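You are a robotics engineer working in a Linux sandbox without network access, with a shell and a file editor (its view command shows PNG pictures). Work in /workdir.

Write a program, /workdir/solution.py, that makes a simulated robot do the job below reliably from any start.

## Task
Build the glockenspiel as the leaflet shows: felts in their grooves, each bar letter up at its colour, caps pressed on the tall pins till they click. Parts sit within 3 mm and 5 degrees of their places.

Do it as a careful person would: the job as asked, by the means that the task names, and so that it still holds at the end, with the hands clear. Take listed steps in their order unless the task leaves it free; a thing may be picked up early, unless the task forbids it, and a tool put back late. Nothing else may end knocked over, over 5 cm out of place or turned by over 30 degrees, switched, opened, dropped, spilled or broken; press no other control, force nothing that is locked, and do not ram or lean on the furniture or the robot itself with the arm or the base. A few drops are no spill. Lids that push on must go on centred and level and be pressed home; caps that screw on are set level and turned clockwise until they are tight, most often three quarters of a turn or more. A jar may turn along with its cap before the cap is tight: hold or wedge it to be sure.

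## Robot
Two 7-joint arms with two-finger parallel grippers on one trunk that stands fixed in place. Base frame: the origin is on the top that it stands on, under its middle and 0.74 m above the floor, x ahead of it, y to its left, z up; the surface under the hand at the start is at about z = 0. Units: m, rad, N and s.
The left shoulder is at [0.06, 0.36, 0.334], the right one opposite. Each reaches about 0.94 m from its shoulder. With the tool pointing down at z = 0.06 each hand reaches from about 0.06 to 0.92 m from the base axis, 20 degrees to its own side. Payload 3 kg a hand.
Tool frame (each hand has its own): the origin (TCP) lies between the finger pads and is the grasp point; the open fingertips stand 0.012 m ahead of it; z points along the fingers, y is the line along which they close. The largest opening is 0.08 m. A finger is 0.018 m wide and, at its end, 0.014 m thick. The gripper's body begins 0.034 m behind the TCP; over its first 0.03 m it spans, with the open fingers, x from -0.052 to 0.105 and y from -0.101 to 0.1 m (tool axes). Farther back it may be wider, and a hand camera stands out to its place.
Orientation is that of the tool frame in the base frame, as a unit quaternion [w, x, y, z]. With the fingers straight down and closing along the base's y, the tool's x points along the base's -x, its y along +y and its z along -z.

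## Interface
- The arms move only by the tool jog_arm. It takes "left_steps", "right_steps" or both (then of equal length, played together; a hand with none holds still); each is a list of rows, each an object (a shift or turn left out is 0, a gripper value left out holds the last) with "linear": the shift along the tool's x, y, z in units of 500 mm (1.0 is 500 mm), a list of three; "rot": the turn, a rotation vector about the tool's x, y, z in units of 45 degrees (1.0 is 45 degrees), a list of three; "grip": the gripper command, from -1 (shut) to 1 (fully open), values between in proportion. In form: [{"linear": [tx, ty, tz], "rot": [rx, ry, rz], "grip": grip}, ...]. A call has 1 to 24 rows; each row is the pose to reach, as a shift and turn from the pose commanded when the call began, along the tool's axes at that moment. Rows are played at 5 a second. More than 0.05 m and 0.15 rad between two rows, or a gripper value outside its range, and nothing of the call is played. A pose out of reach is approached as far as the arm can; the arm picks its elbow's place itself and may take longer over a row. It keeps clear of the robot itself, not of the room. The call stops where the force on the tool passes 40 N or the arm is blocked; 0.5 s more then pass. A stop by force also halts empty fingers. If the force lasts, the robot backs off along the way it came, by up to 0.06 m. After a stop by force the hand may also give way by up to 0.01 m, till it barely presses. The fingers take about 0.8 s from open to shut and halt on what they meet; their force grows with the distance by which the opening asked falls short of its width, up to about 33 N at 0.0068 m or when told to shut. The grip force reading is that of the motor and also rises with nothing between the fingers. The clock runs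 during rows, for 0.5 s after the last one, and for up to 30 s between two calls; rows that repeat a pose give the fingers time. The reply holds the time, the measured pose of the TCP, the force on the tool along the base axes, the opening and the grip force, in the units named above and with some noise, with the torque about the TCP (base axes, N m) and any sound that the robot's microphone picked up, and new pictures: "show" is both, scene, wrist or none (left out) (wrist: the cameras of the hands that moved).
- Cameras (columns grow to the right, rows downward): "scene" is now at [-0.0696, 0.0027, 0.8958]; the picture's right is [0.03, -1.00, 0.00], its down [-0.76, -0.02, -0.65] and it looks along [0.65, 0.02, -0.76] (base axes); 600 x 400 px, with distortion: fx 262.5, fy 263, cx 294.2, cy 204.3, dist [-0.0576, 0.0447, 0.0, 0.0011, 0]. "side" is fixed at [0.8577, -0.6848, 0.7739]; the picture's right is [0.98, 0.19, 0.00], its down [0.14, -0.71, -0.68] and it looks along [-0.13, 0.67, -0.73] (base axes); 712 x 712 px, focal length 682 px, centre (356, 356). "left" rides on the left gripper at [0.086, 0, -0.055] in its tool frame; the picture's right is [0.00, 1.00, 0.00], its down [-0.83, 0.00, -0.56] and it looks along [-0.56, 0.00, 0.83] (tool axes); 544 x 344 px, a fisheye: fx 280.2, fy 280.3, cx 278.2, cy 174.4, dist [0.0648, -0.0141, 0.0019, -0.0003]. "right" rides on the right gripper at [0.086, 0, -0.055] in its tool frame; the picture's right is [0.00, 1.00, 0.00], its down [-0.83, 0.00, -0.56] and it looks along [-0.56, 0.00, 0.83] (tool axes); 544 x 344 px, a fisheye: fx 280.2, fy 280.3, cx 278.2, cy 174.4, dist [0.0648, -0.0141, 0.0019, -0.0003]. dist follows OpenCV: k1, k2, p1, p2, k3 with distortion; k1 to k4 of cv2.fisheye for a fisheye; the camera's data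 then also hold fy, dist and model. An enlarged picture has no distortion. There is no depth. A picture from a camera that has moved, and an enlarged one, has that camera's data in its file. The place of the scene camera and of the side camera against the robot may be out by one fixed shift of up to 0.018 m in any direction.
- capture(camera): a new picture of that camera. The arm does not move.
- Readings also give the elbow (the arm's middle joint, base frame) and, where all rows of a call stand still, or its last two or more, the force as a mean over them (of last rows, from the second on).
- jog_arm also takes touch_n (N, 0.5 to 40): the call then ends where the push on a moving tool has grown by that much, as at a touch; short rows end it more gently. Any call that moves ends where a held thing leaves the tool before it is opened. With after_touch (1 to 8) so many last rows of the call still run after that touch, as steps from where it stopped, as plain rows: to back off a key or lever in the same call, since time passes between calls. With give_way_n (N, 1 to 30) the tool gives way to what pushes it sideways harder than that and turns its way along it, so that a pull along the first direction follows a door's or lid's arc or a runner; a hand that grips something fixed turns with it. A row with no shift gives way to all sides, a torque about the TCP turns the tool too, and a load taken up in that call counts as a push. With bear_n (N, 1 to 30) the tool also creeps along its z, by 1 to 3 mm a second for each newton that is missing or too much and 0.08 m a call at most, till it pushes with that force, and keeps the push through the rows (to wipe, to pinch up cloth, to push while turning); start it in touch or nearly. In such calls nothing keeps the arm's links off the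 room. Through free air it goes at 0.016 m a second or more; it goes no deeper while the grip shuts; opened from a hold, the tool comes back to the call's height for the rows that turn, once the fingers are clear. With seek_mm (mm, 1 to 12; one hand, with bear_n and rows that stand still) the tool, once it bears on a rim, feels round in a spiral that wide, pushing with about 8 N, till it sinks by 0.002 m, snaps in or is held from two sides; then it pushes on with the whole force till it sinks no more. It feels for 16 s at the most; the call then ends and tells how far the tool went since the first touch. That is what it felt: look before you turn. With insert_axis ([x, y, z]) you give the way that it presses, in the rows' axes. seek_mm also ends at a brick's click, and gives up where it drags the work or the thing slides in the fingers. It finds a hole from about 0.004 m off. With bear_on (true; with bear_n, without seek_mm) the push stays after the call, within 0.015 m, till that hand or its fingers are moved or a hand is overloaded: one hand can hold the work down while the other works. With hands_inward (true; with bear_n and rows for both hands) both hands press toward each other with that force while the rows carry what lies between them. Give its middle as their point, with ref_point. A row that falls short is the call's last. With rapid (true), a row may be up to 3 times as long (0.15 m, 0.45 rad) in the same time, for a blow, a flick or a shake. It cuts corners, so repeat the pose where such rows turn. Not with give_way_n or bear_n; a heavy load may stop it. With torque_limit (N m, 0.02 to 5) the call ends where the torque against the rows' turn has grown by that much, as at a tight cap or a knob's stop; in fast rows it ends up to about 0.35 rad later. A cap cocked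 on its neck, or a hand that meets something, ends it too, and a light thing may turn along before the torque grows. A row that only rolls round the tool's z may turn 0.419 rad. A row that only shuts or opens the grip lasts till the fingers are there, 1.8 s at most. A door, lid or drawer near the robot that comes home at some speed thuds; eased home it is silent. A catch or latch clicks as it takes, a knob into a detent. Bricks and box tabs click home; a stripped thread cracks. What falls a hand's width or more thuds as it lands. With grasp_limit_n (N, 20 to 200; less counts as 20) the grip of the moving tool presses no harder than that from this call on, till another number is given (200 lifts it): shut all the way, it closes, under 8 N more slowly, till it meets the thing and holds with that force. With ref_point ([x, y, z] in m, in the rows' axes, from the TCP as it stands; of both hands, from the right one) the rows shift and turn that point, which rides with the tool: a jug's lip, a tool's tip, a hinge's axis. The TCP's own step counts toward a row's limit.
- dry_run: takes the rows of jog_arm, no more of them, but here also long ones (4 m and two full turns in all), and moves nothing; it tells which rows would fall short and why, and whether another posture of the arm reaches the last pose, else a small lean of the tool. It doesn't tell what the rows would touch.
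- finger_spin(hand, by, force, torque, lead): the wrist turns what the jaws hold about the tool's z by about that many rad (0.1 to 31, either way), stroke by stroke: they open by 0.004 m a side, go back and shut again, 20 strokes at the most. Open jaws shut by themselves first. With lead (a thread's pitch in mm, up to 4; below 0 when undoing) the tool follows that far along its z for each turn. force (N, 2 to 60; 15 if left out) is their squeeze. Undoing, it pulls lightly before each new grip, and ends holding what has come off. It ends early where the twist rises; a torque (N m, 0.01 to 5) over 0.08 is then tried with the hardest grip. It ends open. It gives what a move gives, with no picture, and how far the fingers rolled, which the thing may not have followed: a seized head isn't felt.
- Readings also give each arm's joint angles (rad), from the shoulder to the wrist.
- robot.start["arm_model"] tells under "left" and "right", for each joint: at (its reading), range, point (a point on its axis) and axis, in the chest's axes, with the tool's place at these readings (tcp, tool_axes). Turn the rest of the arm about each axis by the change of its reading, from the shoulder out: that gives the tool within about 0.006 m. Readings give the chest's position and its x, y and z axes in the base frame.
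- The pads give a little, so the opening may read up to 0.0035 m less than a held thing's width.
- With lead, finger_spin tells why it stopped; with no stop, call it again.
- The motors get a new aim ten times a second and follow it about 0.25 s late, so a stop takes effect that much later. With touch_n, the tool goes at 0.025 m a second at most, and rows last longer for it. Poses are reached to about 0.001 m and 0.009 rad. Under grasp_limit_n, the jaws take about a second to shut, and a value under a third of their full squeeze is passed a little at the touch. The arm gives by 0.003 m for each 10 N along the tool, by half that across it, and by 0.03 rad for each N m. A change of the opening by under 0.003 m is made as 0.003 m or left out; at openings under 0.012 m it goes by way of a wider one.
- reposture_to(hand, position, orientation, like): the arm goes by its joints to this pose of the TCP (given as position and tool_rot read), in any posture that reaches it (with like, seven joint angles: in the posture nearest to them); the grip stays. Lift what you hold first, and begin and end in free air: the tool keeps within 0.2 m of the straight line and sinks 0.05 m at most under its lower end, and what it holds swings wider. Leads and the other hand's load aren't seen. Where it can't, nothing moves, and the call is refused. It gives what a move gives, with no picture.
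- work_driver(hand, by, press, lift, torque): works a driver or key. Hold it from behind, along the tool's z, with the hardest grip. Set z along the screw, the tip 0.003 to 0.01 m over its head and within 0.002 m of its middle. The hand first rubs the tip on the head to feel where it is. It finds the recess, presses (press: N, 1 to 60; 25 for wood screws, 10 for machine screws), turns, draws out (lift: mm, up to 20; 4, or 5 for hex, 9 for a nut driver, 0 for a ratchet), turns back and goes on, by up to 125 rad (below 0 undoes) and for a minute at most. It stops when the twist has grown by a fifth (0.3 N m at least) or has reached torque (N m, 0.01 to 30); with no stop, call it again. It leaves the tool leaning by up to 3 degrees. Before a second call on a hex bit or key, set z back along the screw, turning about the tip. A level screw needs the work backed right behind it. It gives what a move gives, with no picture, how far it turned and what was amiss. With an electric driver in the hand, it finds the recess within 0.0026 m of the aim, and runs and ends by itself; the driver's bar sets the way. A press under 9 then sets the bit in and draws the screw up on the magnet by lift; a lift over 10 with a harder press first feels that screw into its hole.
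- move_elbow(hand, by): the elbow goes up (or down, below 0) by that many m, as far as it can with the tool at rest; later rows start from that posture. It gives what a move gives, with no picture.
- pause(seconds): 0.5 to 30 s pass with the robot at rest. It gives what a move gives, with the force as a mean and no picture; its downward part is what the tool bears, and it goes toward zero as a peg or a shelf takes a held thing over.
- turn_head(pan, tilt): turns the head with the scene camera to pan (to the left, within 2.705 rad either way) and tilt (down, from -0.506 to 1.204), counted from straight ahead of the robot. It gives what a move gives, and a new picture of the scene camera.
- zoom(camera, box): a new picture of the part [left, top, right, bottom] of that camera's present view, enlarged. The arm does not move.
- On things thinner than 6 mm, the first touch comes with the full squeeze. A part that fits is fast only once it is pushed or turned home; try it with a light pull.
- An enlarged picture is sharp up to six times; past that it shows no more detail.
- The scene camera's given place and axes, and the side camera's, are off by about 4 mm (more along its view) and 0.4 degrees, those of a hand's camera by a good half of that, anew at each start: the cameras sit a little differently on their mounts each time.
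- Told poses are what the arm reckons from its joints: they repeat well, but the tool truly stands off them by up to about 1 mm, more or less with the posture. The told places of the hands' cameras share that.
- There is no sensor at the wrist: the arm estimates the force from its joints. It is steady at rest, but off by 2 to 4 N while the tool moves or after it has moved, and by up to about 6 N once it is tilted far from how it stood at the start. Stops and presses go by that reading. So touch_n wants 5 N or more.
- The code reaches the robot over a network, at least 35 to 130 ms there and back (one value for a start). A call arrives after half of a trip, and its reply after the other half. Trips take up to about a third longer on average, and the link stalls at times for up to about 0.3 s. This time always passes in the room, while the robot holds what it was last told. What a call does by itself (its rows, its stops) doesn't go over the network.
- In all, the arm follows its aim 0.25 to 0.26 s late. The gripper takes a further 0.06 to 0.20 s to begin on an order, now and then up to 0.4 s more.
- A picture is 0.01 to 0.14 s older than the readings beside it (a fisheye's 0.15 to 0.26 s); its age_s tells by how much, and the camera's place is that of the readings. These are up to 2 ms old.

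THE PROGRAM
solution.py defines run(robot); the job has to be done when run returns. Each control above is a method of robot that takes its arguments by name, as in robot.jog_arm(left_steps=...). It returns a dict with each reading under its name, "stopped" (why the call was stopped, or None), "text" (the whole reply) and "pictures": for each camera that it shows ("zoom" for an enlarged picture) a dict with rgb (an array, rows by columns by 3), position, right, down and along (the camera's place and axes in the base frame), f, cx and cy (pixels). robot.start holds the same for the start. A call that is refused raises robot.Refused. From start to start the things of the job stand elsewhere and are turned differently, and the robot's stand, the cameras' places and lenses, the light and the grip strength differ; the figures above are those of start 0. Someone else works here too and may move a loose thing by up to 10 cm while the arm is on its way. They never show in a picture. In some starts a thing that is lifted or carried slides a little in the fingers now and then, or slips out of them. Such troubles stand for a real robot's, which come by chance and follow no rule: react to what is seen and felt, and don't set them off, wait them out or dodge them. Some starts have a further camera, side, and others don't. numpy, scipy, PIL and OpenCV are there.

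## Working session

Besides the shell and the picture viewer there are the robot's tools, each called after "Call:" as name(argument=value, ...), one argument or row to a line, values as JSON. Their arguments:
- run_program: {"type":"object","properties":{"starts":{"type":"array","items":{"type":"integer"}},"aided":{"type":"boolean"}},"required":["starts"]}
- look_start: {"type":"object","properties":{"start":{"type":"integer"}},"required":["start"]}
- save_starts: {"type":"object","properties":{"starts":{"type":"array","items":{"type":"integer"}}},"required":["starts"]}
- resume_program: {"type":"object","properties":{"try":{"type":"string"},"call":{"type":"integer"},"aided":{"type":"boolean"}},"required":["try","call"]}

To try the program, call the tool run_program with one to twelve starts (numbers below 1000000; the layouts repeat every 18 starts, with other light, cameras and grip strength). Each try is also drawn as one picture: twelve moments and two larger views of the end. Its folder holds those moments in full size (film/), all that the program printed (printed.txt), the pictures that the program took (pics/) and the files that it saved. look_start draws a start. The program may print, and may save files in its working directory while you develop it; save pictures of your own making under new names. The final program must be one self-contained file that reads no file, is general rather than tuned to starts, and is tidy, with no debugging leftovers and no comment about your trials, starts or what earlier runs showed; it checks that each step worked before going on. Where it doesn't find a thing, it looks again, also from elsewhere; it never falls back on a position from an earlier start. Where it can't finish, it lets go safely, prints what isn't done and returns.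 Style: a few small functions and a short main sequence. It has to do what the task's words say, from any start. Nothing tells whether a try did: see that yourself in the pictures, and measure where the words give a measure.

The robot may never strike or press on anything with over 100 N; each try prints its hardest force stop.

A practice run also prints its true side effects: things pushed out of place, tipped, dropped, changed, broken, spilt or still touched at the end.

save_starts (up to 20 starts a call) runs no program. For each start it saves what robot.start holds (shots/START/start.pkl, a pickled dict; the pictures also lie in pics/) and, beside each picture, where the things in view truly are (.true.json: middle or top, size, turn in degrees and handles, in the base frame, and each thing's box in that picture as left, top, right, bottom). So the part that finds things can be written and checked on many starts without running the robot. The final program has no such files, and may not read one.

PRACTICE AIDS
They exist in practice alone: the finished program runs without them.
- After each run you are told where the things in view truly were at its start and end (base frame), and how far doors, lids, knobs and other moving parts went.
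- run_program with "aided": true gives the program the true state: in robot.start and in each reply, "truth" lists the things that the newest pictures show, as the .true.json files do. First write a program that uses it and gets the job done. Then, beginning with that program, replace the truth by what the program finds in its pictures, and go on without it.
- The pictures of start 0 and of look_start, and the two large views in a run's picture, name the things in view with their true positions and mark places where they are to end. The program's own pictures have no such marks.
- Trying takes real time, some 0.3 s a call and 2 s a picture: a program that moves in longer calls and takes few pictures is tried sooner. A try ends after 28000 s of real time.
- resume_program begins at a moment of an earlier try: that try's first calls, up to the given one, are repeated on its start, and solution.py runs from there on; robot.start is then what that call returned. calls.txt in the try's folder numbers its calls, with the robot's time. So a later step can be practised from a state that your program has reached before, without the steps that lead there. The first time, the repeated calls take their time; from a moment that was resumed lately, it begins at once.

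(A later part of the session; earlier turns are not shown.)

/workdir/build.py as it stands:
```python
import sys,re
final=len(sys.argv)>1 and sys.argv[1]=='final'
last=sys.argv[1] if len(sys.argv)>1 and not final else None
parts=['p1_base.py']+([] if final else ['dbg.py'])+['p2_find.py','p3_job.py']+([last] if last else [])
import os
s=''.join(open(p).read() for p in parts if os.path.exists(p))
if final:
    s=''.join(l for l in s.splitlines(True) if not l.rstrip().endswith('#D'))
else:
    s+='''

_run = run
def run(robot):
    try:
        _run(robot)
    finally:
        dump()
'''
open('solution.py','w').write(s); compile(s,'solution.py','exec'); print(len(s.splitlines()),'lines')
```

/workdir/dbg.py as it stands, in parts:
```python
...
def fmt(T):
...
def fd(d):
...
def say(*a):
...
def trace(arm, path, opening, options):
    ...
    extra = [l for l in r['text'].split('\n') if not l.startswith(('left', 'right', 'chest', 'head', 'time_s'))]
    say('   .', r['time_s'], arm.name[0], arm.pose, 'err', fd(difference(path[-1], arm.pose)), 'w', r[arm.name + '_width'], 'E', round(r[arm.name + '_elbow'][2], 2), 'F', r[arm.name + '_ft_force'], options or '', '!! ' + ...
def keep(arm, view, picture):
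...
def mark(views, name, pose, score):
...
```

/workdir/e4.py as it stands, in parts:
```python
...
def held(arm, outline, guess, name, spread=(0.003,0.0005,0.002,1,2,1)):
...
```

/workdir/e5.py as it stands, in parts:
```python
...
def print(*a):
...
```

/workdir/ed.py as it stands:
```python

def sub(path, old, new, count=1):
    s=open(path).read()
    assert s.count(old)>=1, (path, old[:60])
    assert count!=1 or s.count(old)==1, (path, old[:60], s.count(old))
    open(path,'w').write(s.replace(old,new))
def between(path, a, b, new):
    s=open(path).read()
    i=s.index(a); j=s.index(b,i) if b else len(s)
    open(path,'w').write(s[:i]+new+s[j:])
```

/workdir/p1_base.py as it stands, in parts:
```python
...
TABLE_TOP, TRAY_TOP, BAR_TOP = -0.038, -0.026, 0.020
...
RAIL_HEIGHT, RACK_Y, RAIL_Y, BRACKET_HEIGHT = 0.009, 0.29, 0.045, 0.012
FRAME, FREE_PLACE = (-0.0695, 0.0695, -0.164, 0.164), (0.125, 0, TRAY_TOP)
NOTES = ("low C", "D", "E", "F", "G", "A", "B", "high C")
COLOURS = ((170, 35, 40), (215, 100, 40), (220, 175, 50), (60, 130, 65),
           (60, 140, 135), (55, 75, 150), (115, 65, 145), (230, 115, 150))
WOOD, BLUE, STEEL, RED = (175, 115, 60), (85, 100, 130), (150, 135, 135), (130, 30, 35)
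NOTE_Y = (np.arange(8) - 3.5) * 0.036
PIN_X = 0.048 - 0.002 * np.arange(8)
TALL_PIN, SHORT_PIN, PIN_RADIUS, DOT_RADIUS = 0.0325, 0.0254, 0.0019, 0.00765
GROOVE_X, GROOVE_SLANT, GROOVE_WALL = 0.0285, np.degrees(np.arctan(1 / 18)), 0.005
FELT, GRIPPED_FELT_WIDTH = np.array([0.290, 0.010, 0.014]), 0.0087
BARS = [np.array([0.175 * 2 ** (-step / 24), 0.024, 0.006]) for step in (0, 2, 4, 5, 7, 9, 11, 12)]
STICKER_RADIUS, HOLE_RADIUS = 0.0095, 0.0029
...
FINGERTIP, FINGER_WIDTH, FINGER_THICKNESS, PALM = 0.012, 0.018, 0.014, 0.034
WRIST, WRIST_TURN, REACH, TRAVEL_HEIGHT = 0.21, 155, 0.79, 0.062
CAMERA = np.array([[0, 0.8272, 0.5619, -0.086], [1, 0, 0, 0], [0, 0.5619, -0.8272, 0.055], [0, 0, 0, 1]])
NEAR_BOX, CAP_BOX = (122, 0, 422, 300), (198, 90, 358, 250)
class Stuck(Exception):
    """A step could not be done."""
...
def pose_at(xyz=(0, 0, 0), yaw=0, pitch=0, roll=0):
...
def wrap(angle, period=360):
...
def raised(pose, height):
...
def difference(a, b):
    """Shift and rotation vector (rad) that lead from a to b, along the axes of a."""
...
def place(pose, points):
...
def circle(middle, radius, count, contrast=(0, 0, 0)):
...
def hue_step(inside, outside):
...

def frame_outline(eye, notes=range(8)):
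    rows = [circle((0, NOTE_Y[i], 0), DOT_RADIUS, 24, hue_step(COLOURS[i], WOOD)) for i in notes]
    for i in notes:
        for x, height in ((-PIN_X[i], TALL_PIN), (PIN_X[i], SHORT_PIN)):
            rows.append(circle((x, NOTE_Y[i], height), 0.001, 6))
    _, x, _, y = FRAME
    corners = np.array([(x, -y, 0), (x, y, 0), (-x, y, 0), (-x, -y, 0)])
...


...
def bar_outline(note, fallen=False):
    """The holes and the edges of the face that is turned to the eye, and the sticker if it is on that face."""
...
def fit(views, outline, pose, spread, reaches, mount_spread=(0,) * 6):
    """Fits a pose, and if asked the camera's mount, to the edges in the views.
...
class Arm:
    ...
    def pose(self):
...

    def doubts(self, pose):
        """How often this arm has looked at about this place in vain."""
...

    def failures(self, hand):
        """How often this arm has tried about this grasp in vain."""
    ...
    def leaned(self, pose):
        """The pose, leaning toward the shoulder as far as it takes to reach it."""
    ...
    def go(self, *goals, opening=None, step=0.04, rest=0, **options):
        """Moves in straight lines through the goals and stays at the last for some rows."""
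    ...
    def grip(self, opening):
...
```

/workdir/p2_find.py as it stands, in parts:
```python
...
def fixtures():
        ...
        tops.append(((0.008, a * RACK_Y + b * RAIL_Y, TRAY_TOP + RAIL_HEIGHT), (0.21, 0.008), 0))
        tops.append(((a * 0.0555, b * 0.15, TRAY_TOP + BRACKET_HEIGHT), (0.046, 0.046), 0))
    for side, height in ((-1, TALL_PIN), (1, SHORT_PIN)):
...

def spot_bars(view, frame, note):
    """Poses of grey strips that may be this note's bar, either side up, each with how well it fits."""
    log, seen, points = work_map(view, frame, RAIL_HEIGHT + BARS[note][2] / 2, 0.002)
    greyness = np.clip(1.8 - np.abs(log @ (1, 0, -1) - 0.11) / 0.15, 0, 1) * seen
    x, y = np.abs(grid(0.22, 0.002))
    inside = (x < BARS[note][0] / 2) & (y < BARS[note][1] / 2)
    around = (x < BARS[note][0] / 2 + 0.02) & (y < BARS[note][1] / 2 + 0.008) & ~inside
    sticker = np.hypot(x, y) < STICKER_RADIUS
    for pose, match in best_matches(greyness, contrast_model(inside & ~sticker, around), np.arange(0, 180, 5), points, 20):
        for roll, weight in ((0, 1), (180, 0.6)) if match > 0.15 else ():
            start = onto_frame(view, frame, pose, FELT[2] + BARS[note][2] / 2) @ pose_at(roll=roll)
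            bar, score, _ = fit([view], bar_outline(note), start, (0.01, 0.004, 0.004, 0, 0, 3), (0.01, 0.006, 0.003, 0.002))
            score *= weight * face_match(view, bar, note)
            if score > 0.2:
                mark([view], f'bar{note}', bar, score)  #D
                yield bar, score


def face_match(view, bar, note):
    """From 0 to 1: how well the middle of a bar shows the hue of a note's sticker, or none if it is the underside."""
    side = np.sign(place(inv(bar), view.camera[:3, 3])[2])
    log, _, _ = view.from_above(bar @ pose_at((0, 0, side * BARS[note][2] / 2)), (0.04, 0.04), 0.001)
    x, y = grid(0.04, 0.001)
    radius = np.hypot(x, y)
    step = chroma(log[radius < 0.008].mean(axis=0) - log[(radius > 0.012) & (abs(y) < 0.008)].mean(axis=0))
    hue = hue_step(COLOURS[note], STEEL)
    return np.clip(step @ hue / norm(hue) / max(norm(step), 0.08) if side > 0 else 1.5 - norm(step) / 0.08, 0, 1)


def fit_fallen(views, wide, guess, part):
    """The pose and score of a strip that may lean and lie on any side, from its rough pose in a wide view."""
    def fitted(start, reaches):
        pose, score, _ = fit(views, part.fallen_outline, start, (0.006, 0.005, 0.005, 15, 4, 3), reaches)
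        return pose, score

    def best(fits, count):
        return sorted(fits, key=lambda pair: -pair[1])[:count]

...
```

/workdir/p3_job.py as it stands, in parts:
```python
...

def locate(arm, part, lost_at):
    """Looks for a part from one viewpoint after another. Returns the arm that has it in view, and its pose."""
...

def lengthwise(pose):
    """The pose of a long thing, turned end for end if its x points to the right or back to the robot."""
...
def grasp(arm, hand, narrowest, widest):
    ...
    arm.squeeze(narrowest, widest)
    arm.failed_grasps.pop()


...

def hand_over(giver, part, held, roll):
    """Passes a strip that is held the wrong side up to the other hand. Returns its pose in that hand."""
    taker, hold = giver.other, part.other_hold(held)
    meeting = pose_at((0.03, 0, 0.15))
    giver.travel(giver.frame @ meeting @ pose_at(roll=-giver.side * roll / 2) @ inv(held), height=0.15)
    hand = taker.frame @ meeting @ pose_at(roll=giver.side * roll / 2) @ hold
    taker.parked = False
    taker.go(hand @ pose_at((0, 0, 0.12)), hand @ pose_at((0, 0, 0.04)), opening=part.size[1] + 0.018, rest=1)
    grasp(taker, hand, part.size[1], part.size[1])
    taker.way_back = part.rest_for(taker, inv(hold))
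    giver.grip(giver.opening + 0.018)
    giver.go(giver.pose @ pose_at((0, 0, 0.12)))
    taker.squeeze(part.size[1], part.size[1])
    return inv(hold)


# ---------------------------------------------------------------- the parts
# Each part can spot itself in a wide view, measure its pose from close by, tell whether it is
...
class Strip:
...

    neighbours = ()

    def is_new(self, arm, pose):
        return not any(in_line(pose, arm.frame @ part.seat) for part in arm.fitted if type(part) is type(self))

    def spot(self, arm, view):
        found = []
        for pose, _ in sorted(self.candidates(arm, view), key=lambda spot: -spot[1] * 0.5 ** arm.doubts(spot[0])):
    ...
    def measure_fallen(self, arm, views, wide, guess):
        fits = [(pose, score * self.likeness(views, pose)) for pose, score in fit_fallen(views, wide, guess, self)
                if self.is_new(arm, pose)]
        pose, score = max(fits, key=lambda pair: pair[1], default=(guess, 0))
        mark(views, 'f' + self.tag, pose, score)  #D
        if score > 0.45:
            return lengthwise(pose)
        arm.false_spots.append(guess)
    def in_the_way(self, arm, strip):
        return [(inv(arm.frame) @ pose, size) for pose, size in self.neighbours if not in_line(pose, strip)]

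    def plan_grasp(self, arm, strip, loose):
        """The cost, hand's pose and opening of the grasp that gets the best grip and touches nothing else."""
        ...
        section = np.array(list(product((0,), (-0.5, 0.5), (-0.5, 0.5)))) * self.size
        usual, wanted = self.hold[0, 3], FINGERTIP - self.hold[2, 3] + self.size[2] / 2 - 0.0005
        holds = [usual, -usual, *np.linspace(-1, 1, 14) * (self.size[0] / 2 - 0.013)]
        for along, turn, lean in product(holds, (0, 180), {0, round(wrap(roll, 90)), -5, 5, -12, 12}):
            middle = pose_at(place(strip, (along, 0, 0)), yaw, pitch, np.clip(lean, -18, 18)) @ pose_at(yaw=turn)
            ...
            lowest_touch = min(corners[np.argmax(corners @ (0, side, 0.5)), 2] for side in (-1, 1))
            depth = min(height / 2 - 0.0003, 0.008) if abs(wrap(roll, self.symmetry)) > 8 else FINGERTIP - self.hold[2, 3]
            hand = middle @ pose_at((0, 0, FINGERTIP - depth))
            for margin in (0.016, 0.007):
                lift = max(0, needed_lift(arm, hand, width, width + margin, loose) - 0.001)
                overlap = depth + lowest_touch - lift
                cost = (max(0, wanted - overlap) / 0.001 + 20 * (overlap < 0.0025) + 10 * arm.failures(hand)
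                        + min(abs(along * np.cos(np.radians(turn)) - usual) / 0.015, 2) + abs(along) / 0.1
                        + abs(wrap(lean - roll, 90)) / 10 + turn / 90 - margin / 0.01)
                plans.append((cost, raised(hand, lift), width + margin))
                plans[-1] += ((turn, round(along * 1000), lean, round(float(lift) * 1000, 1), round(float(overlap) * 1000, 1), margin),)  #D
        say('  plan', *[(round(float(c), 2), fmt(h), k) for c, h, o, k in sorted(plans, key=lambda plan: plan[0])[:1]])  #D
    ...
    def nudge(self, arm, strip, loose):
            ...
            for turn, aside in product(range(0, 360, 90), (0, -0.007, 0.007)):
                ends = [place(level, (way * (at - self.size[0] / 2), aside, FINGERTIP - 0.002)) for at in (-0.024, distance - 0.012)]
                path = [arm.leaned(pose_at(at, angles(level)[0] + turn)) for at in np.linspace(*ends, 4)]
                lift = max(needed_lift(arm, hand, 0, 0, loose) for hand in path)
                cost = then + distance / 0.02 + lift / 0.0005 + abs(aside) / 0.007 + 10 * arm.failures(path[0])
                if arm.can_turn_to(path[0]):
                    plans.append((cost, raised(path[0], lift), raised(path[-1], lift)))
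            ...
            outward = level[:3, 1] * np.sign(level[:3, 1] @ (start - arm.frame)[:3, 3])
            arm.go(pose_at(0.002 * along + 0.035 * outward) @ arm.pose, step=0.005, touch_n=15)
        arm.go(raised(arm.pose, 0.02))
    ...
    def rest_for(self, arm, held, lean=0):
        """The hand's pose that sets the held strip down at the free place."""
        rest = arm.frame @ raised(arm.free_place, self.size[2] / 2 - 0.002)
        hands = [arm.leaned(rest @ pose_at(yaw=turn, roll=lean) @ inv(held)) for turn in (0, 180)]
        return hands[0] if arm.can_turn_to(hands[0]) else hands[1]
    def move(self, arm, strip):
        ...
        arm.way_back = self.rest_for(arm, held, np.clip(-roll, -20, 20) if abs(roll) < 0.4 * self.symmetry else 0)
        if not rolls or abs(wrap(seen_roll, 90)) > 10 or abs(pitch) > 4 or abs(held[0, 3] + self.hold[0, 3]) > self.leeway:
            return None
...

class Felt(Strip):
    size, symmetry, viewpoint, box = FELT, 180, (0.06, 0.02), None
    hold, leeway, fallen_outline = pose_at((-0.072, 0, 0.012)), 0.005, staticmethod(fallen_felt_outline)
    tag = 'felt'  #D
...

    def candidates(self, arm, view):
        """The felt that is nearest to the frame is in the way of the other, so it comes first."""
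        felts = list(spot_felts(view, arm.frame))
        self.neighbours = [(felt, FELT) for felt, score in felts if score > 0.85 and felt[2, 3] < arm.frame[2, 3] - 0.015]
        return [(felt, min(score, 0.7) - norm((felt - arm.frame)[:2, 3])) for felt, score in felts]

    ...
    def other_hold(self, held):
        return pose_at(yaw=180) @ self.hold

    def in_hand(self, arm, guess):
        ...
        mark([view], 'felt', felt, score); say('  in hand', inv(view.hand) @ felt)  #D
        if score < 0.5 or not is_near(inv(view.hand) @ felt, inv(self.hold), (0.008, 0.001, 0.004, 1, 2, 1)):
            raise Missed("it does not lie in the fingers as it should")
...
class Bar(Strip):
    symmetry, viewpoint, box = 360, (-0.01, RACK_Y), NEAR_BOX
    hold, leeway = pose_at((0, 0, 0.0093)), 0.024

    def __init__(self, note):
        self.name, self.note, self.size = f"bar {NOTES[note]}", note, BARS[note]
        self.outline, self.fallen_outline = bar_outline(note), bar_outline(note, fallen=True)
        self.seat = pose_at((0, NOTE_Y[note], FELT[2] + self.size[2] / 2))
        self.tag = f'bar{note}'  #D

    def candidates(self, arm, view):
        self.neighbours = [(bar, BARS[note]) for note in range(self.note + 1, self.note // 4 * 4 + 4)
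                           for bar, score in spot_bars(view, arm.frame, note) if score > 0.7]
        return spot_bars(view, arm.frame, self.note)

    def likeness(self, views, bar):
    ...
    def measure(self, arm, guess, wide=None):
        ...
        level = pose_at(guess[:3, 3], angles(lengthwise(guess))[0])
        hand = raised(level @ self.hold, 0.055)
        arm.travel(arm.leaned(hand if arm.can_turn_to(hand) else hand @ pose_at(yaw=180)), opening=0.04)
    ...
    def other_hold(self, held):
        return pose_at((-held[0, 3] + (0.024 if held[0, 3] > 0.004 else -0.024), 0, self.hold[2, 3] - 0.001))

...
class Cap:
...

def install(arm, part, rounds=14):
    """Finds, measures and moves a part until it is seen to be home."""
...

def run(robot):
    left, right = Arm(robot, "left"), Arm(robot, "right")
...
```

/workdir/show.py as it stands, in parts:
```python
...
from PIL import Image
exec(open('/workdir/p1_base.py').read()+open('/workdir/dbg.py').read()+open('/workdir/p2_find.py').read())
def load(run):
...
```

```bash
cd /workdir && python3 - <<'E'
from ed import *
# ---- base
sub('p1_base.py','0.21, 155, 0.79, 0.062','0.21, 155, 0.775, 0.062')
sub('p1_base.py','''def frame_outline(eye, notes=range(8)):
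    rows = [circle((0, NOTE_Y[i], 0), DOT_RADIUS, 24, hue_step(COLOURS[i], WOOD)) for i in notes]
    for i in notes:
        for x, height in ((-PIN_X[i], TALL_PIN), (PIN_X[i], SHORT_PIN)):
            rows.append(circle((x, NOTE_Y[i], height), 0.001, 6))
''','''def frame_outline(eye, covered=0):
    """The dots that no bar covers yet, the tips of the pins and the edges of the wood."""
    rows = [circle((0, NOTE_Y[i], 0), DOT_RADIUS, 24, hue_step(COLOURS[i], WOOD)) for i in range(covered, 8)]
    for x, y in zip(PIN_X, NOTE_Y):
        rows += [circle((-x, y, TALL_PIN), 0.001, 6), circle((x, y, SHORT_PIN), 0.001, 6)]
''')
sub('p1_base.py','''    def doubts(self, pose):''','''    def overreach(self, pose):
        """How far a place lies past the middle of the frame, on the other arm's side."""
        return max(0, -self.side * place(inv(self.frame), pose[:3, 3])[1])

    def doubts(self, pose):''')
sub('dbg.py',"'E', round(r[arm.name + '_elbow'][2], 2),","'E', [round(v, 2) for v in r[arm.name + '_elbow']],")
# ---- find
sub('p2_find.py','((a * 0.0555, b * 0.15, TRAY_TOP + BRACKET_HEIGHT), (0.046, 0.046), 0)','((a * 0.0615, b * 0.156, TRAY_TOP + BRACKET_HEIGHT), (0.035, 0.035), 0)')
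between('p2_find.py','def spot_bars(','def face_match(','''def spot_bars(view, frame, note):
    """Poses of grey strips that may be this note's bar, either side up, each with how well it fits."""
    log, seen, points = work_map(view, frame, RAIL_HEIGHT + BARS[note][2] / 2, 0.002)
    greyness = np.clip(1.8 - np.abs(log @ (1, 0, -1) - 0.11) / 0.15, 0, 1) * seen
    x, y = np.abs(grid(0.22, 0.002))
    inside = (x < BARS[note][0] / 2) & (y < BARS[note][1] / 2)
    around = (x < BARS[note][0] / 2 + 0.02) & (y < BARS[note][1] / 2 + 0.008) & ~inside
    model = contrast_model(inside & (np.hypot(x, y) > STICKER_RADIUS), around)
    starts = [pose @ pose_at(roll=roll) for pose, match in best_matches(greyness, model, np.arange(0, 180, 5), points, 20)
              for roll in (0, 180) if match > 0.15]
    return fit_bars(view, frame, note, starts)


def spot_stickers(view, frame, note):
    """The same from the sticker's hue, for a bar that lies on other grey things."""
    log, seen, points = work_map(view, frame, RAIL_HEIGHT + BARS[note][2] / 2, 0.002)
    hue = hue_step(COLOURS[note], STEEL)
    alike = np.clip(1 - norm(chroma(log - np.log(STEEL)) - hue, axis=-1) / norm(hue), 0, 1) * seen
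    radius = np.hypot(*grid(0.04, 0.002))
    model = contrast_model(radius < STICKER_RADIUS, (radius > 0.012) & (radius < 0.018))
    return fit_bars(view, frame, note, [pose @ pose_at(yaw=yaw) for pose, _ in best_matches(alike, model, [0], points, 6)
                                        for yaw in range(0, 180, 10)])


def fit_bars(view, frame, note, starts):
    found = []
    for start in starts:
        bar, score, _ = fit([view], bar_outline(note), onto_frame(view, frame, start, BAR_TOP),
                            (0.01, 0.004, 0.004, 0, 0, 3), (0.01, 0.006, 0.003, 0.002))
        score *= face_match(view, bar, note)
        if score > 0.2:
            mark([view], f'bar{note}', bar, score)  #D
            found.append((bar, score))
    return found


''')
sub('p2_find.py','''    return np.clip(step @ hue / norm(hue) / max(norm(step), 0.08) if side > 0 else 1.5 - norm(step) / 0.08, 0, 1)''',
'''    if side < 0:
        return 0.8 * np.clip(1.5 - norm(step) / 0.08, 0, 1)
    return max(0, step @ hue / norm(hue) / max(norm(step), 0.08))''')
E
cat > t22.py <<'E'
import sys,re,glob,time
a=sys.argv[1:]
sys.argv=['x']
exec(open('show.py').read().split("if __name__")[0]); exec(open('p3_job.py').read())
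L,view=load(a[0]); note=int(a[1]); ims=[]
for n in map(int,a[2:]):
    v=view(n); fr=L[n]['frame']
    for f in (spot_bars,spot_stickers):
        t=time.time(); r=sorted(f(v,fr,note),key=lambda p:-p[1])[:4]
        print(n,f.__name__,round(time.time()-t,1),[(fmt(inv(fr)@p),round(s,2)) for p,s in r])
        ims.append(draw(v,[(f'bar{note}',p,s) for p,s in r[:2]],1.2))
montage(ims,2)
E
python3 t22.py 14_5 2 65 74
```

```text
65 spot_bars 0.7 [('(-0.2 -90.5 20.2 | -0.26 0.00 0.00)', np.float64(0.57)), ('(-19.5 -237.2 -12.0 | 90.13 0.00 180.00)', np.float64(0.42)), ('(90.2 268.3 -15.6 | 87.71 0.00 180.00)', np.float64(0.35)), ('(32.2 -90.3 17.7 | -0.18 0.00 180.00)', np.float64(0.34))]
65 spot_stickers 1.0 [('(29.3 -126.5 24.0 | 31.00 0.00 0.00)', np.float64(0.67)), ('(29.3 -126.4 24.0 | 31.09 0.00 0.00)', np.float64(0.67)), ('(-0.2 -90.5 20.2 | -0.26 0.00 0.00)', np.float64(0.58)), ('(30.0 -126.4 19.0 | 139.48 0.00 0.00)', np.float64(0.47))]
74 spot_bars 0.6 [('(-2.3 -87.7 23.7 | -0.42 0.00 0.00)', np.float64(0.48)), ('(-17.1 -204.5 -15.1 | 87.20 0.00 180.00)', np.float64(0.43)), ('(62.3 -118.2 17.4 | 31.04 0.00 180.00)', np.float64(0.31)), ('(-19.7 -261.6 -14.3 | 89.46 0.00 180.00)', np.float64(0.29))]
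74 spot_stickers 0.8 [('(30.5 -127.8 25.7 | 31.04 0.00 0.00)', np.float64(0.49)), ('(-2.3 -87.8 23.6 | -0.40 0.00 0.00)', np.float64(0.47)), ('(-1.5 -88.8 21.4 | 11.58 0.00 0.00)', np.float64(0.35)), ('(-1.1 -89.1 20.5 | 28.73 0.00 0.00)', np.float64(0.32))]
```

View /workdir/tmp/m1.png

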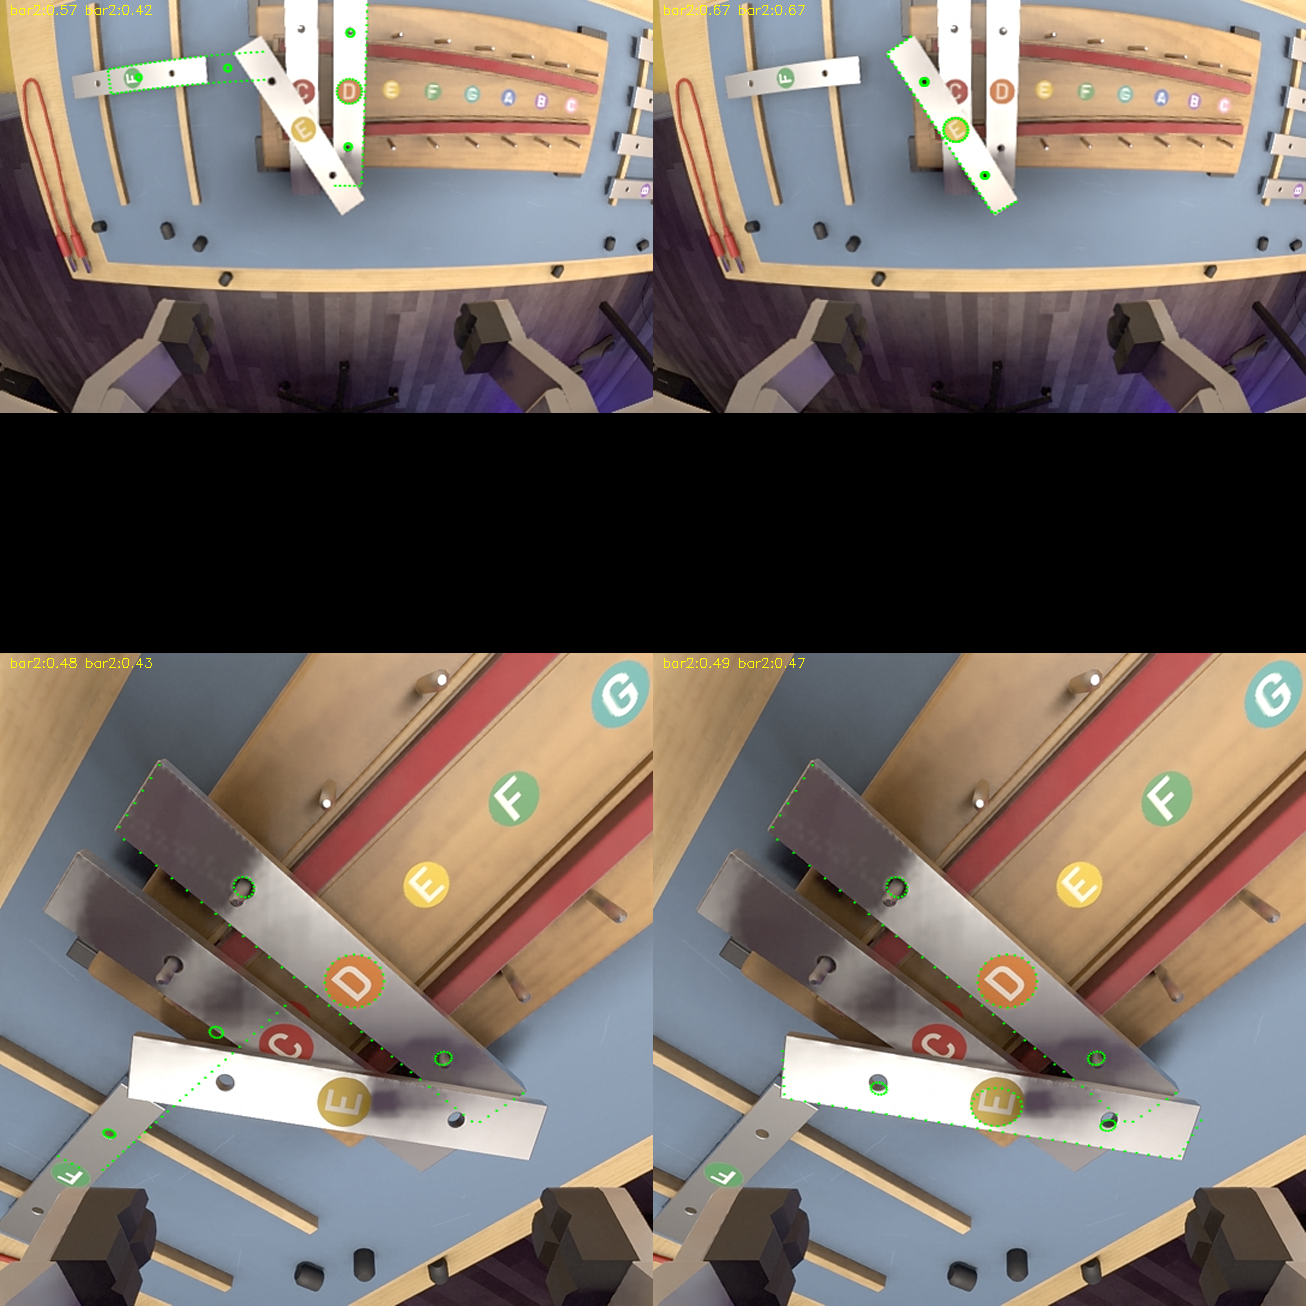

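```bash
cd /workdir && python3 - <<'E'
from ed import *
P='p3_job.py'
between(P,'def locate(','def lengthwise(','''def follow_frame(arm):
    """Takes another look at the frame, in case the tray has been shifted."""
    arm.travel(arm.leaned(arm.frame @ pose_at((0, 0, 0.13), pitch=25)), opening=0.08)
    view, covered = arm.look(NEAR_BOX), sum(isinstance(part, Bar) for part in arm.fitted)
    frame, score, _ = fit([view], lambda eye: frame_outline(eye, covered), arm.frame,
                          (0.003, 0.003, 0, 0, 0, 1), (0.005, 0.003, 0.002, 0.001, 0.0006))
    mark([view], 'frame', frame, score); say('  frame shift', fd(difference(arm.frame, frame)))  #D
    if score > 0.4 and not is_near(frame, arm.frame, (0.0007, 0.0007, 1, 1, 1, 0.3)):
        arm.frame, arm.other.frame = frame, arm.other.frame @ inv(arm.frame) @ frame


def locate(arm, part, lost_at):
    """Looks for a part from one viewpoint after another. Returns the arm that has it in view, and its pose."""
    viewpoints = [(eye, x, y * eye.side) for x, y in (part.viewpoint, (0.0, 0.25), (0.1, 0.3), (0.05, 0.05))
                  for eye in (arm, arm.other)]
    if lost_at is not None:
        x, y, _ = place(inv(arm.frame), lost_at[:3, 3])
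        viewpoints.insert(0, (arm if arm.overreach(lost_at) < OVERREACH else arm.other, max(x - 0.02, -0.04), y))
    for eye, x, y in viewpoints:
        eye.travel(eye.leaned(eye.frame @ pose_at((x, y, 0.22), pitch=8)), opening=0.08)
        view = eye.look()
        for guess in [pose for pose in part.spot(eye, view) if eye.overreach(pose) < OVERREACH][:3]:
            pose = part.measure(eye, guess, view)
            if pose is not None:
                return eye, pose
    raise Stuck(f"{part.name} was not found")


''')
sub('p1_base.py','WRIST, WRIST_TURN, REACH, TRAVEL_HEIGHT = 0.21, 155, 0.775, 0.062','WRIST, WRIST_TURN, REACH, OVERREACH, TRAVEL_HEIGHT = 0.21, 155, 0.775, 0.07, 0.062')
sub(P,'    arm.failed_grasps.pop()\n','    arm.failed_grasps.clear()\n')
between(P,'def hand_over(','# ---------------------------------------------------------------- the parts','''def hand_over(giver, part, held, roll):
    """Passes a strip that is held the wrong side up to the other hand, which then holds it upright."""
    taker, hold = giver.other, part.other_hold(held)
    meeting = pose_at((0.03, 0, 0.15))
    giver.travel(giver.frame @ meeting @ pose_at(roll=-giver.side * roll / 2) @ inv(held), height=0.15)
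    hand = taker.frame @ meeting @ pose_at(roll=giver.side * roll / 2) @ hold
    taker.parked = False
    taker.go(hand @ pose_at((0, 0, 0.12)), hand @ pose_at((0, 0, 0.04)), opening=part.size[1] + 0.018, rest=1)
    grasp(taker, hand, part.size[1], part.size[1])
    taker.way_back = part.rest_for(taker, inv(hold))
    giver.grip(giver.opening + 0.018)
    giver.go(giver.pose @ pose_at((0, 0, 0.12)))
    taker.squeeze(part.size[1], part.size[1])


''')
sub(P,'''    neighbours = ()

''','''    def __init__(self, name, seat):
        self.name, self.seat, self.neighbours = name, seat, {}

''')
sub(P,'''                if self.is_new(arm, pose)]
        pose, score = max(fits''','''                if self.is_new(arm, pose) and not self.is_buried(arm, pose)]
        pose, score = max(fits''')
sub(P,'''        if score > 0.45:
            return lengthwise(pose)''','''        if score > 0.5:
            return lengthwise(pose)''')
sub(P,'''    def spot(self, arm, view):
        found = []''','''    def is_buried(self, arm, pose):
        axis = place(pose, np.linspace(-0.5, 0.5, 9)[:, None] * self.size * (1, 0, 0))
        return np.median(ground(arm, axis) - axis[:, 2]) > 0.002

    def spot(self, arm, view):
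        found = []''')
sub(P,'for pose, size in self.neighbours if not in_line','for pose, size in self.neighbours.values() if not in_line')
sub(P,'''    def plan_grasp(self, arm, strip, loose):''','''    def off_hold(self, along):
        """How far a place along the strip is from the nearest one by which it can be fitted."""
        return np.abs(along - np.array(self.holds)).min()

    def plan_grasp(self, arm, strip, loose):''')
sub(P,'''        usual, wanted = self.hold[0, 3], FINGERTIP - self.hold[2, 3] + self.size[2] / 2 - 0.0005
        holds = [usual, -usual, *np.linspace(-1, 1, 14) * (self.size[0] / 2 - 0.013)]
''','''        wanted = FINGERTIP - self.hold_height + self.size[2] / 2 - 0.0005
        holds = {*self.holds, *np.negative(self.holds), *np.linspace(-1, 1, 14) * (self.size[0] / 2 - 0.013)}
''')
sub(P,'else FINGERTIP - self.hold[2, 3]\n','else FINGERTIP - self.hold_height\n')
sub(P,'''            for margin in (0.016, 0.007):
''','''            forward = along * np.cos(np.radians(turn))
            awkward = (2 * (self.off_hold(forward) > 0.001) + abs(forward - self.holds[0]) / 0.04 + turn / 90
                       + abs(wrap(lean - roll, 90)) / 10 + max(0, arm.overreach(hand) - OVERREACH) / 0.01)
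            for margin in (0.016, 0.007):
''')
sub(P,'''                cost = (max(0, wanted - overlap) / 0.001 + 20 * (overlap < 0.0025) + 10 * arm.failures(hand)
                        + min(abs(along * np.cos(np.radians(turn)) - usual) / 0.015, 2) + abs(along) / 0.1
                        + abs(wrap(lean - roll, 90)) / 10 + turn / 90 - margin / 0.01)
                plans.append((cost, raised(hand, lift), width + margin))
''','''                cost = max(0, wanted - overlap) / 0.001 + 20 * (overlap < 0.0025) + 10 * arm.failures(hand) - margin / 0.01
                plans.append((cost + awkward, raised(hand, lift), width + margin))
''')
sub(P,'aside, FINGERTIP - 0.002))','aside, FINGERTIP - 0.0005))')
sub(P,'''                cost = then + distance / 0.02 + lift / 0.0005 + abs(aside) / 0.007 + 10 * arm.failures(path[0])
''','''                cost = (then + distance / 0.02 + lift / 0.0005 + abs(aside) / 0.007 + 10 * arm.failures(path[0])
                        + max(0, arm.overreach(path[0]) - OVERREACH) / 0.01)
''')
sub(P,'0.035 * outward) @ arm.pose, step=0.005, touch_n=15)','0.025 * outward) @ arm.pose, step=0.005, touch_n=10)')
sub(P,'''        """The hand's pose that sets the held strip down at the free place."""
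        rest = arm.frame @ raised(arm.free_place, self.size[2] / 2 - 0.002)
''','''        """The hand's pose that sets the held strip down at a free place, on this arm's side only if it belongs there."""
        free = arm.free_place if self.seat[1, 3] * arm.side > 0 else pose_at(FREE_PLACE, 90)
        rest = arm.frame @ raised(free, self.size[2] / 2 - 0.002)
''')
between(P,'        if not rolls or abs(wrap(seen_roll','class Felt(','''        if rolls and abs(wrap(seen_roll, 90)) < 10 and abs(pitch) < 4 and self.off_hold(-held[0, 3]) < 0.005:
            if abs(roll) == self.symmetry / 2:
                hand_over(arm, self, lengthwise(held), abs(roll))
            elif roll == 0 and arm.overreach(arm.frame @ self.seat) < OVERREACH and self.fit_in(arm, held):
                return arm.frame @ self.seat


''')
between(P,'    hold, leeway, fallen_outline = pose_at((-0.072','    def candidates(','''    holds, hold_height, fallen_outline = (-0.072, -0.036, -0.108, 0), 0.012, staticmethod(fallen_felt_outline)
    tag = 'felt'  #D

    def __init__(self, side):
        super().__init__("the near felt" if side < 0 else "the far felt",
                         pose_at((side * GROOVE_X, 0, FELT[2] / 2), 90 + side * GROOVE_SLANT))

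''')
sub(P,'''        self.neighbours = [(felt, FELT) for felt, score in felts if score > 0.85 and felt[2, 3] < arm.frame[2, 3] - 0.015]
''','''        self.neighbours = dict(enumerate((felt, FELT) for felt, score in felts if score > 0.85 and felt[2, 3] < arm.frame[2, 3] - 0.015))
''')
sub(P,'''        return pose_at(yaw=180) @ self.hold
''','''        return pose_at((-self.holds[0], 0, self.hold_height), yaw=180)
''')
sub(P,'is_near(inv(view.hand) @ felt, inv(self.hold), (0.008, 0.001, 0.004, 1, 2, 1))','is_near(inv(view.hand) @ felt, pose_at(guess[:3, 3]), (0.008, 0.001, 0.004, 1, 2, 1))')
sub(P,'''    hold, leeway = pose_at((0, 0, 0.0093)), 0.024
''','''    holds, hold_height = (0, -0.01, 0.01, -0.02, 0.02), 0.0093
''')
sub(P,'''        self.name, self.note, self.size = f"bar {NOTES[note]}", note, BARS[note]
''','''        super().__init__(f"bar {NOTES[note]}", pose_at((0, NOTE_Y[note], FELT[2] + BARS[note][2] / 2)))
        self.note, self.size = note, BARS[note]
''')
sub(P,'''        self.seat = pose_at((0, NOTE_Y[note], FELT[2] + self.size[2] / 2))
''','')
sub(P,'''        self.neighbours = [(bar, BARS[note]) for note in range(self.note + 1, self.note // 4 * 4 + 4)
                           for bar, score in spot_bars(view, arm.frame, note) if score > 0.7]
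        return spot_bars(view, arm.frame, self.note)
''','''        self.neighbours.update({note: (bar, BARS[note]) for note in range(self.note + 1, self.note // 4 * 4 + 4)
                                for bar, score in spot_bars(view, arm.frame, note) if score > 0.7 and bar[2, 2] > 0})
        return spot_bars(view, arm.frame, self.note) + spot_stickers(view, arm.frame, self.note)
''')
sub(P,'hand = raised(level @ self.hold, 0.055)','hand = raised(level, self.hold_height + 0.055)')
sub(P,'0, self.hold[2, 3] - 0.001))','0, self.hold_height - 0.001))')
between(P,'def install(','def run(','''def install(owner, part, rounds=20):
    """Finds, measures and moves a part until it is seen to be home."""
    arm, expected, lost_at = owner, None, None
    say('=====', part.name)  #D
    for count in range(1, rounds + 1):
        try:
            if arm.load or arm.other.load:
                lost_at = empty_hands(arm)
            if count % 7 == 0:
                follow_frame(owner)
            pose = None if expected is None else part.measure(arm, expected)
            if pose is None:
                arm, pose = locate(owner, part, lost_at)
            if part.is_home(arm, pose):
                return arm.fitted.append(part)
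            expected, lost_at = part.move(arm, pose), None
        except Missed as miss:
            print(f"{part.name}: {miss}; looking again")
            say('MISSED', miss)  #D
            expected, lost_at = None, (owner.other if owner.parked else owner).pose
    raise Stuck(f"{part.name} could not be fitted")


''')
E
grep -n "self.hold\b\|self.hold\[\|leeway" p3_job.py; python3 build.py
```

```text
1318 lines
```

```bash
cd /workdir && (python3 -m pyflakes solution.py 2>&1 | head)
```

```text
python3.13: No module named pyflakes
```

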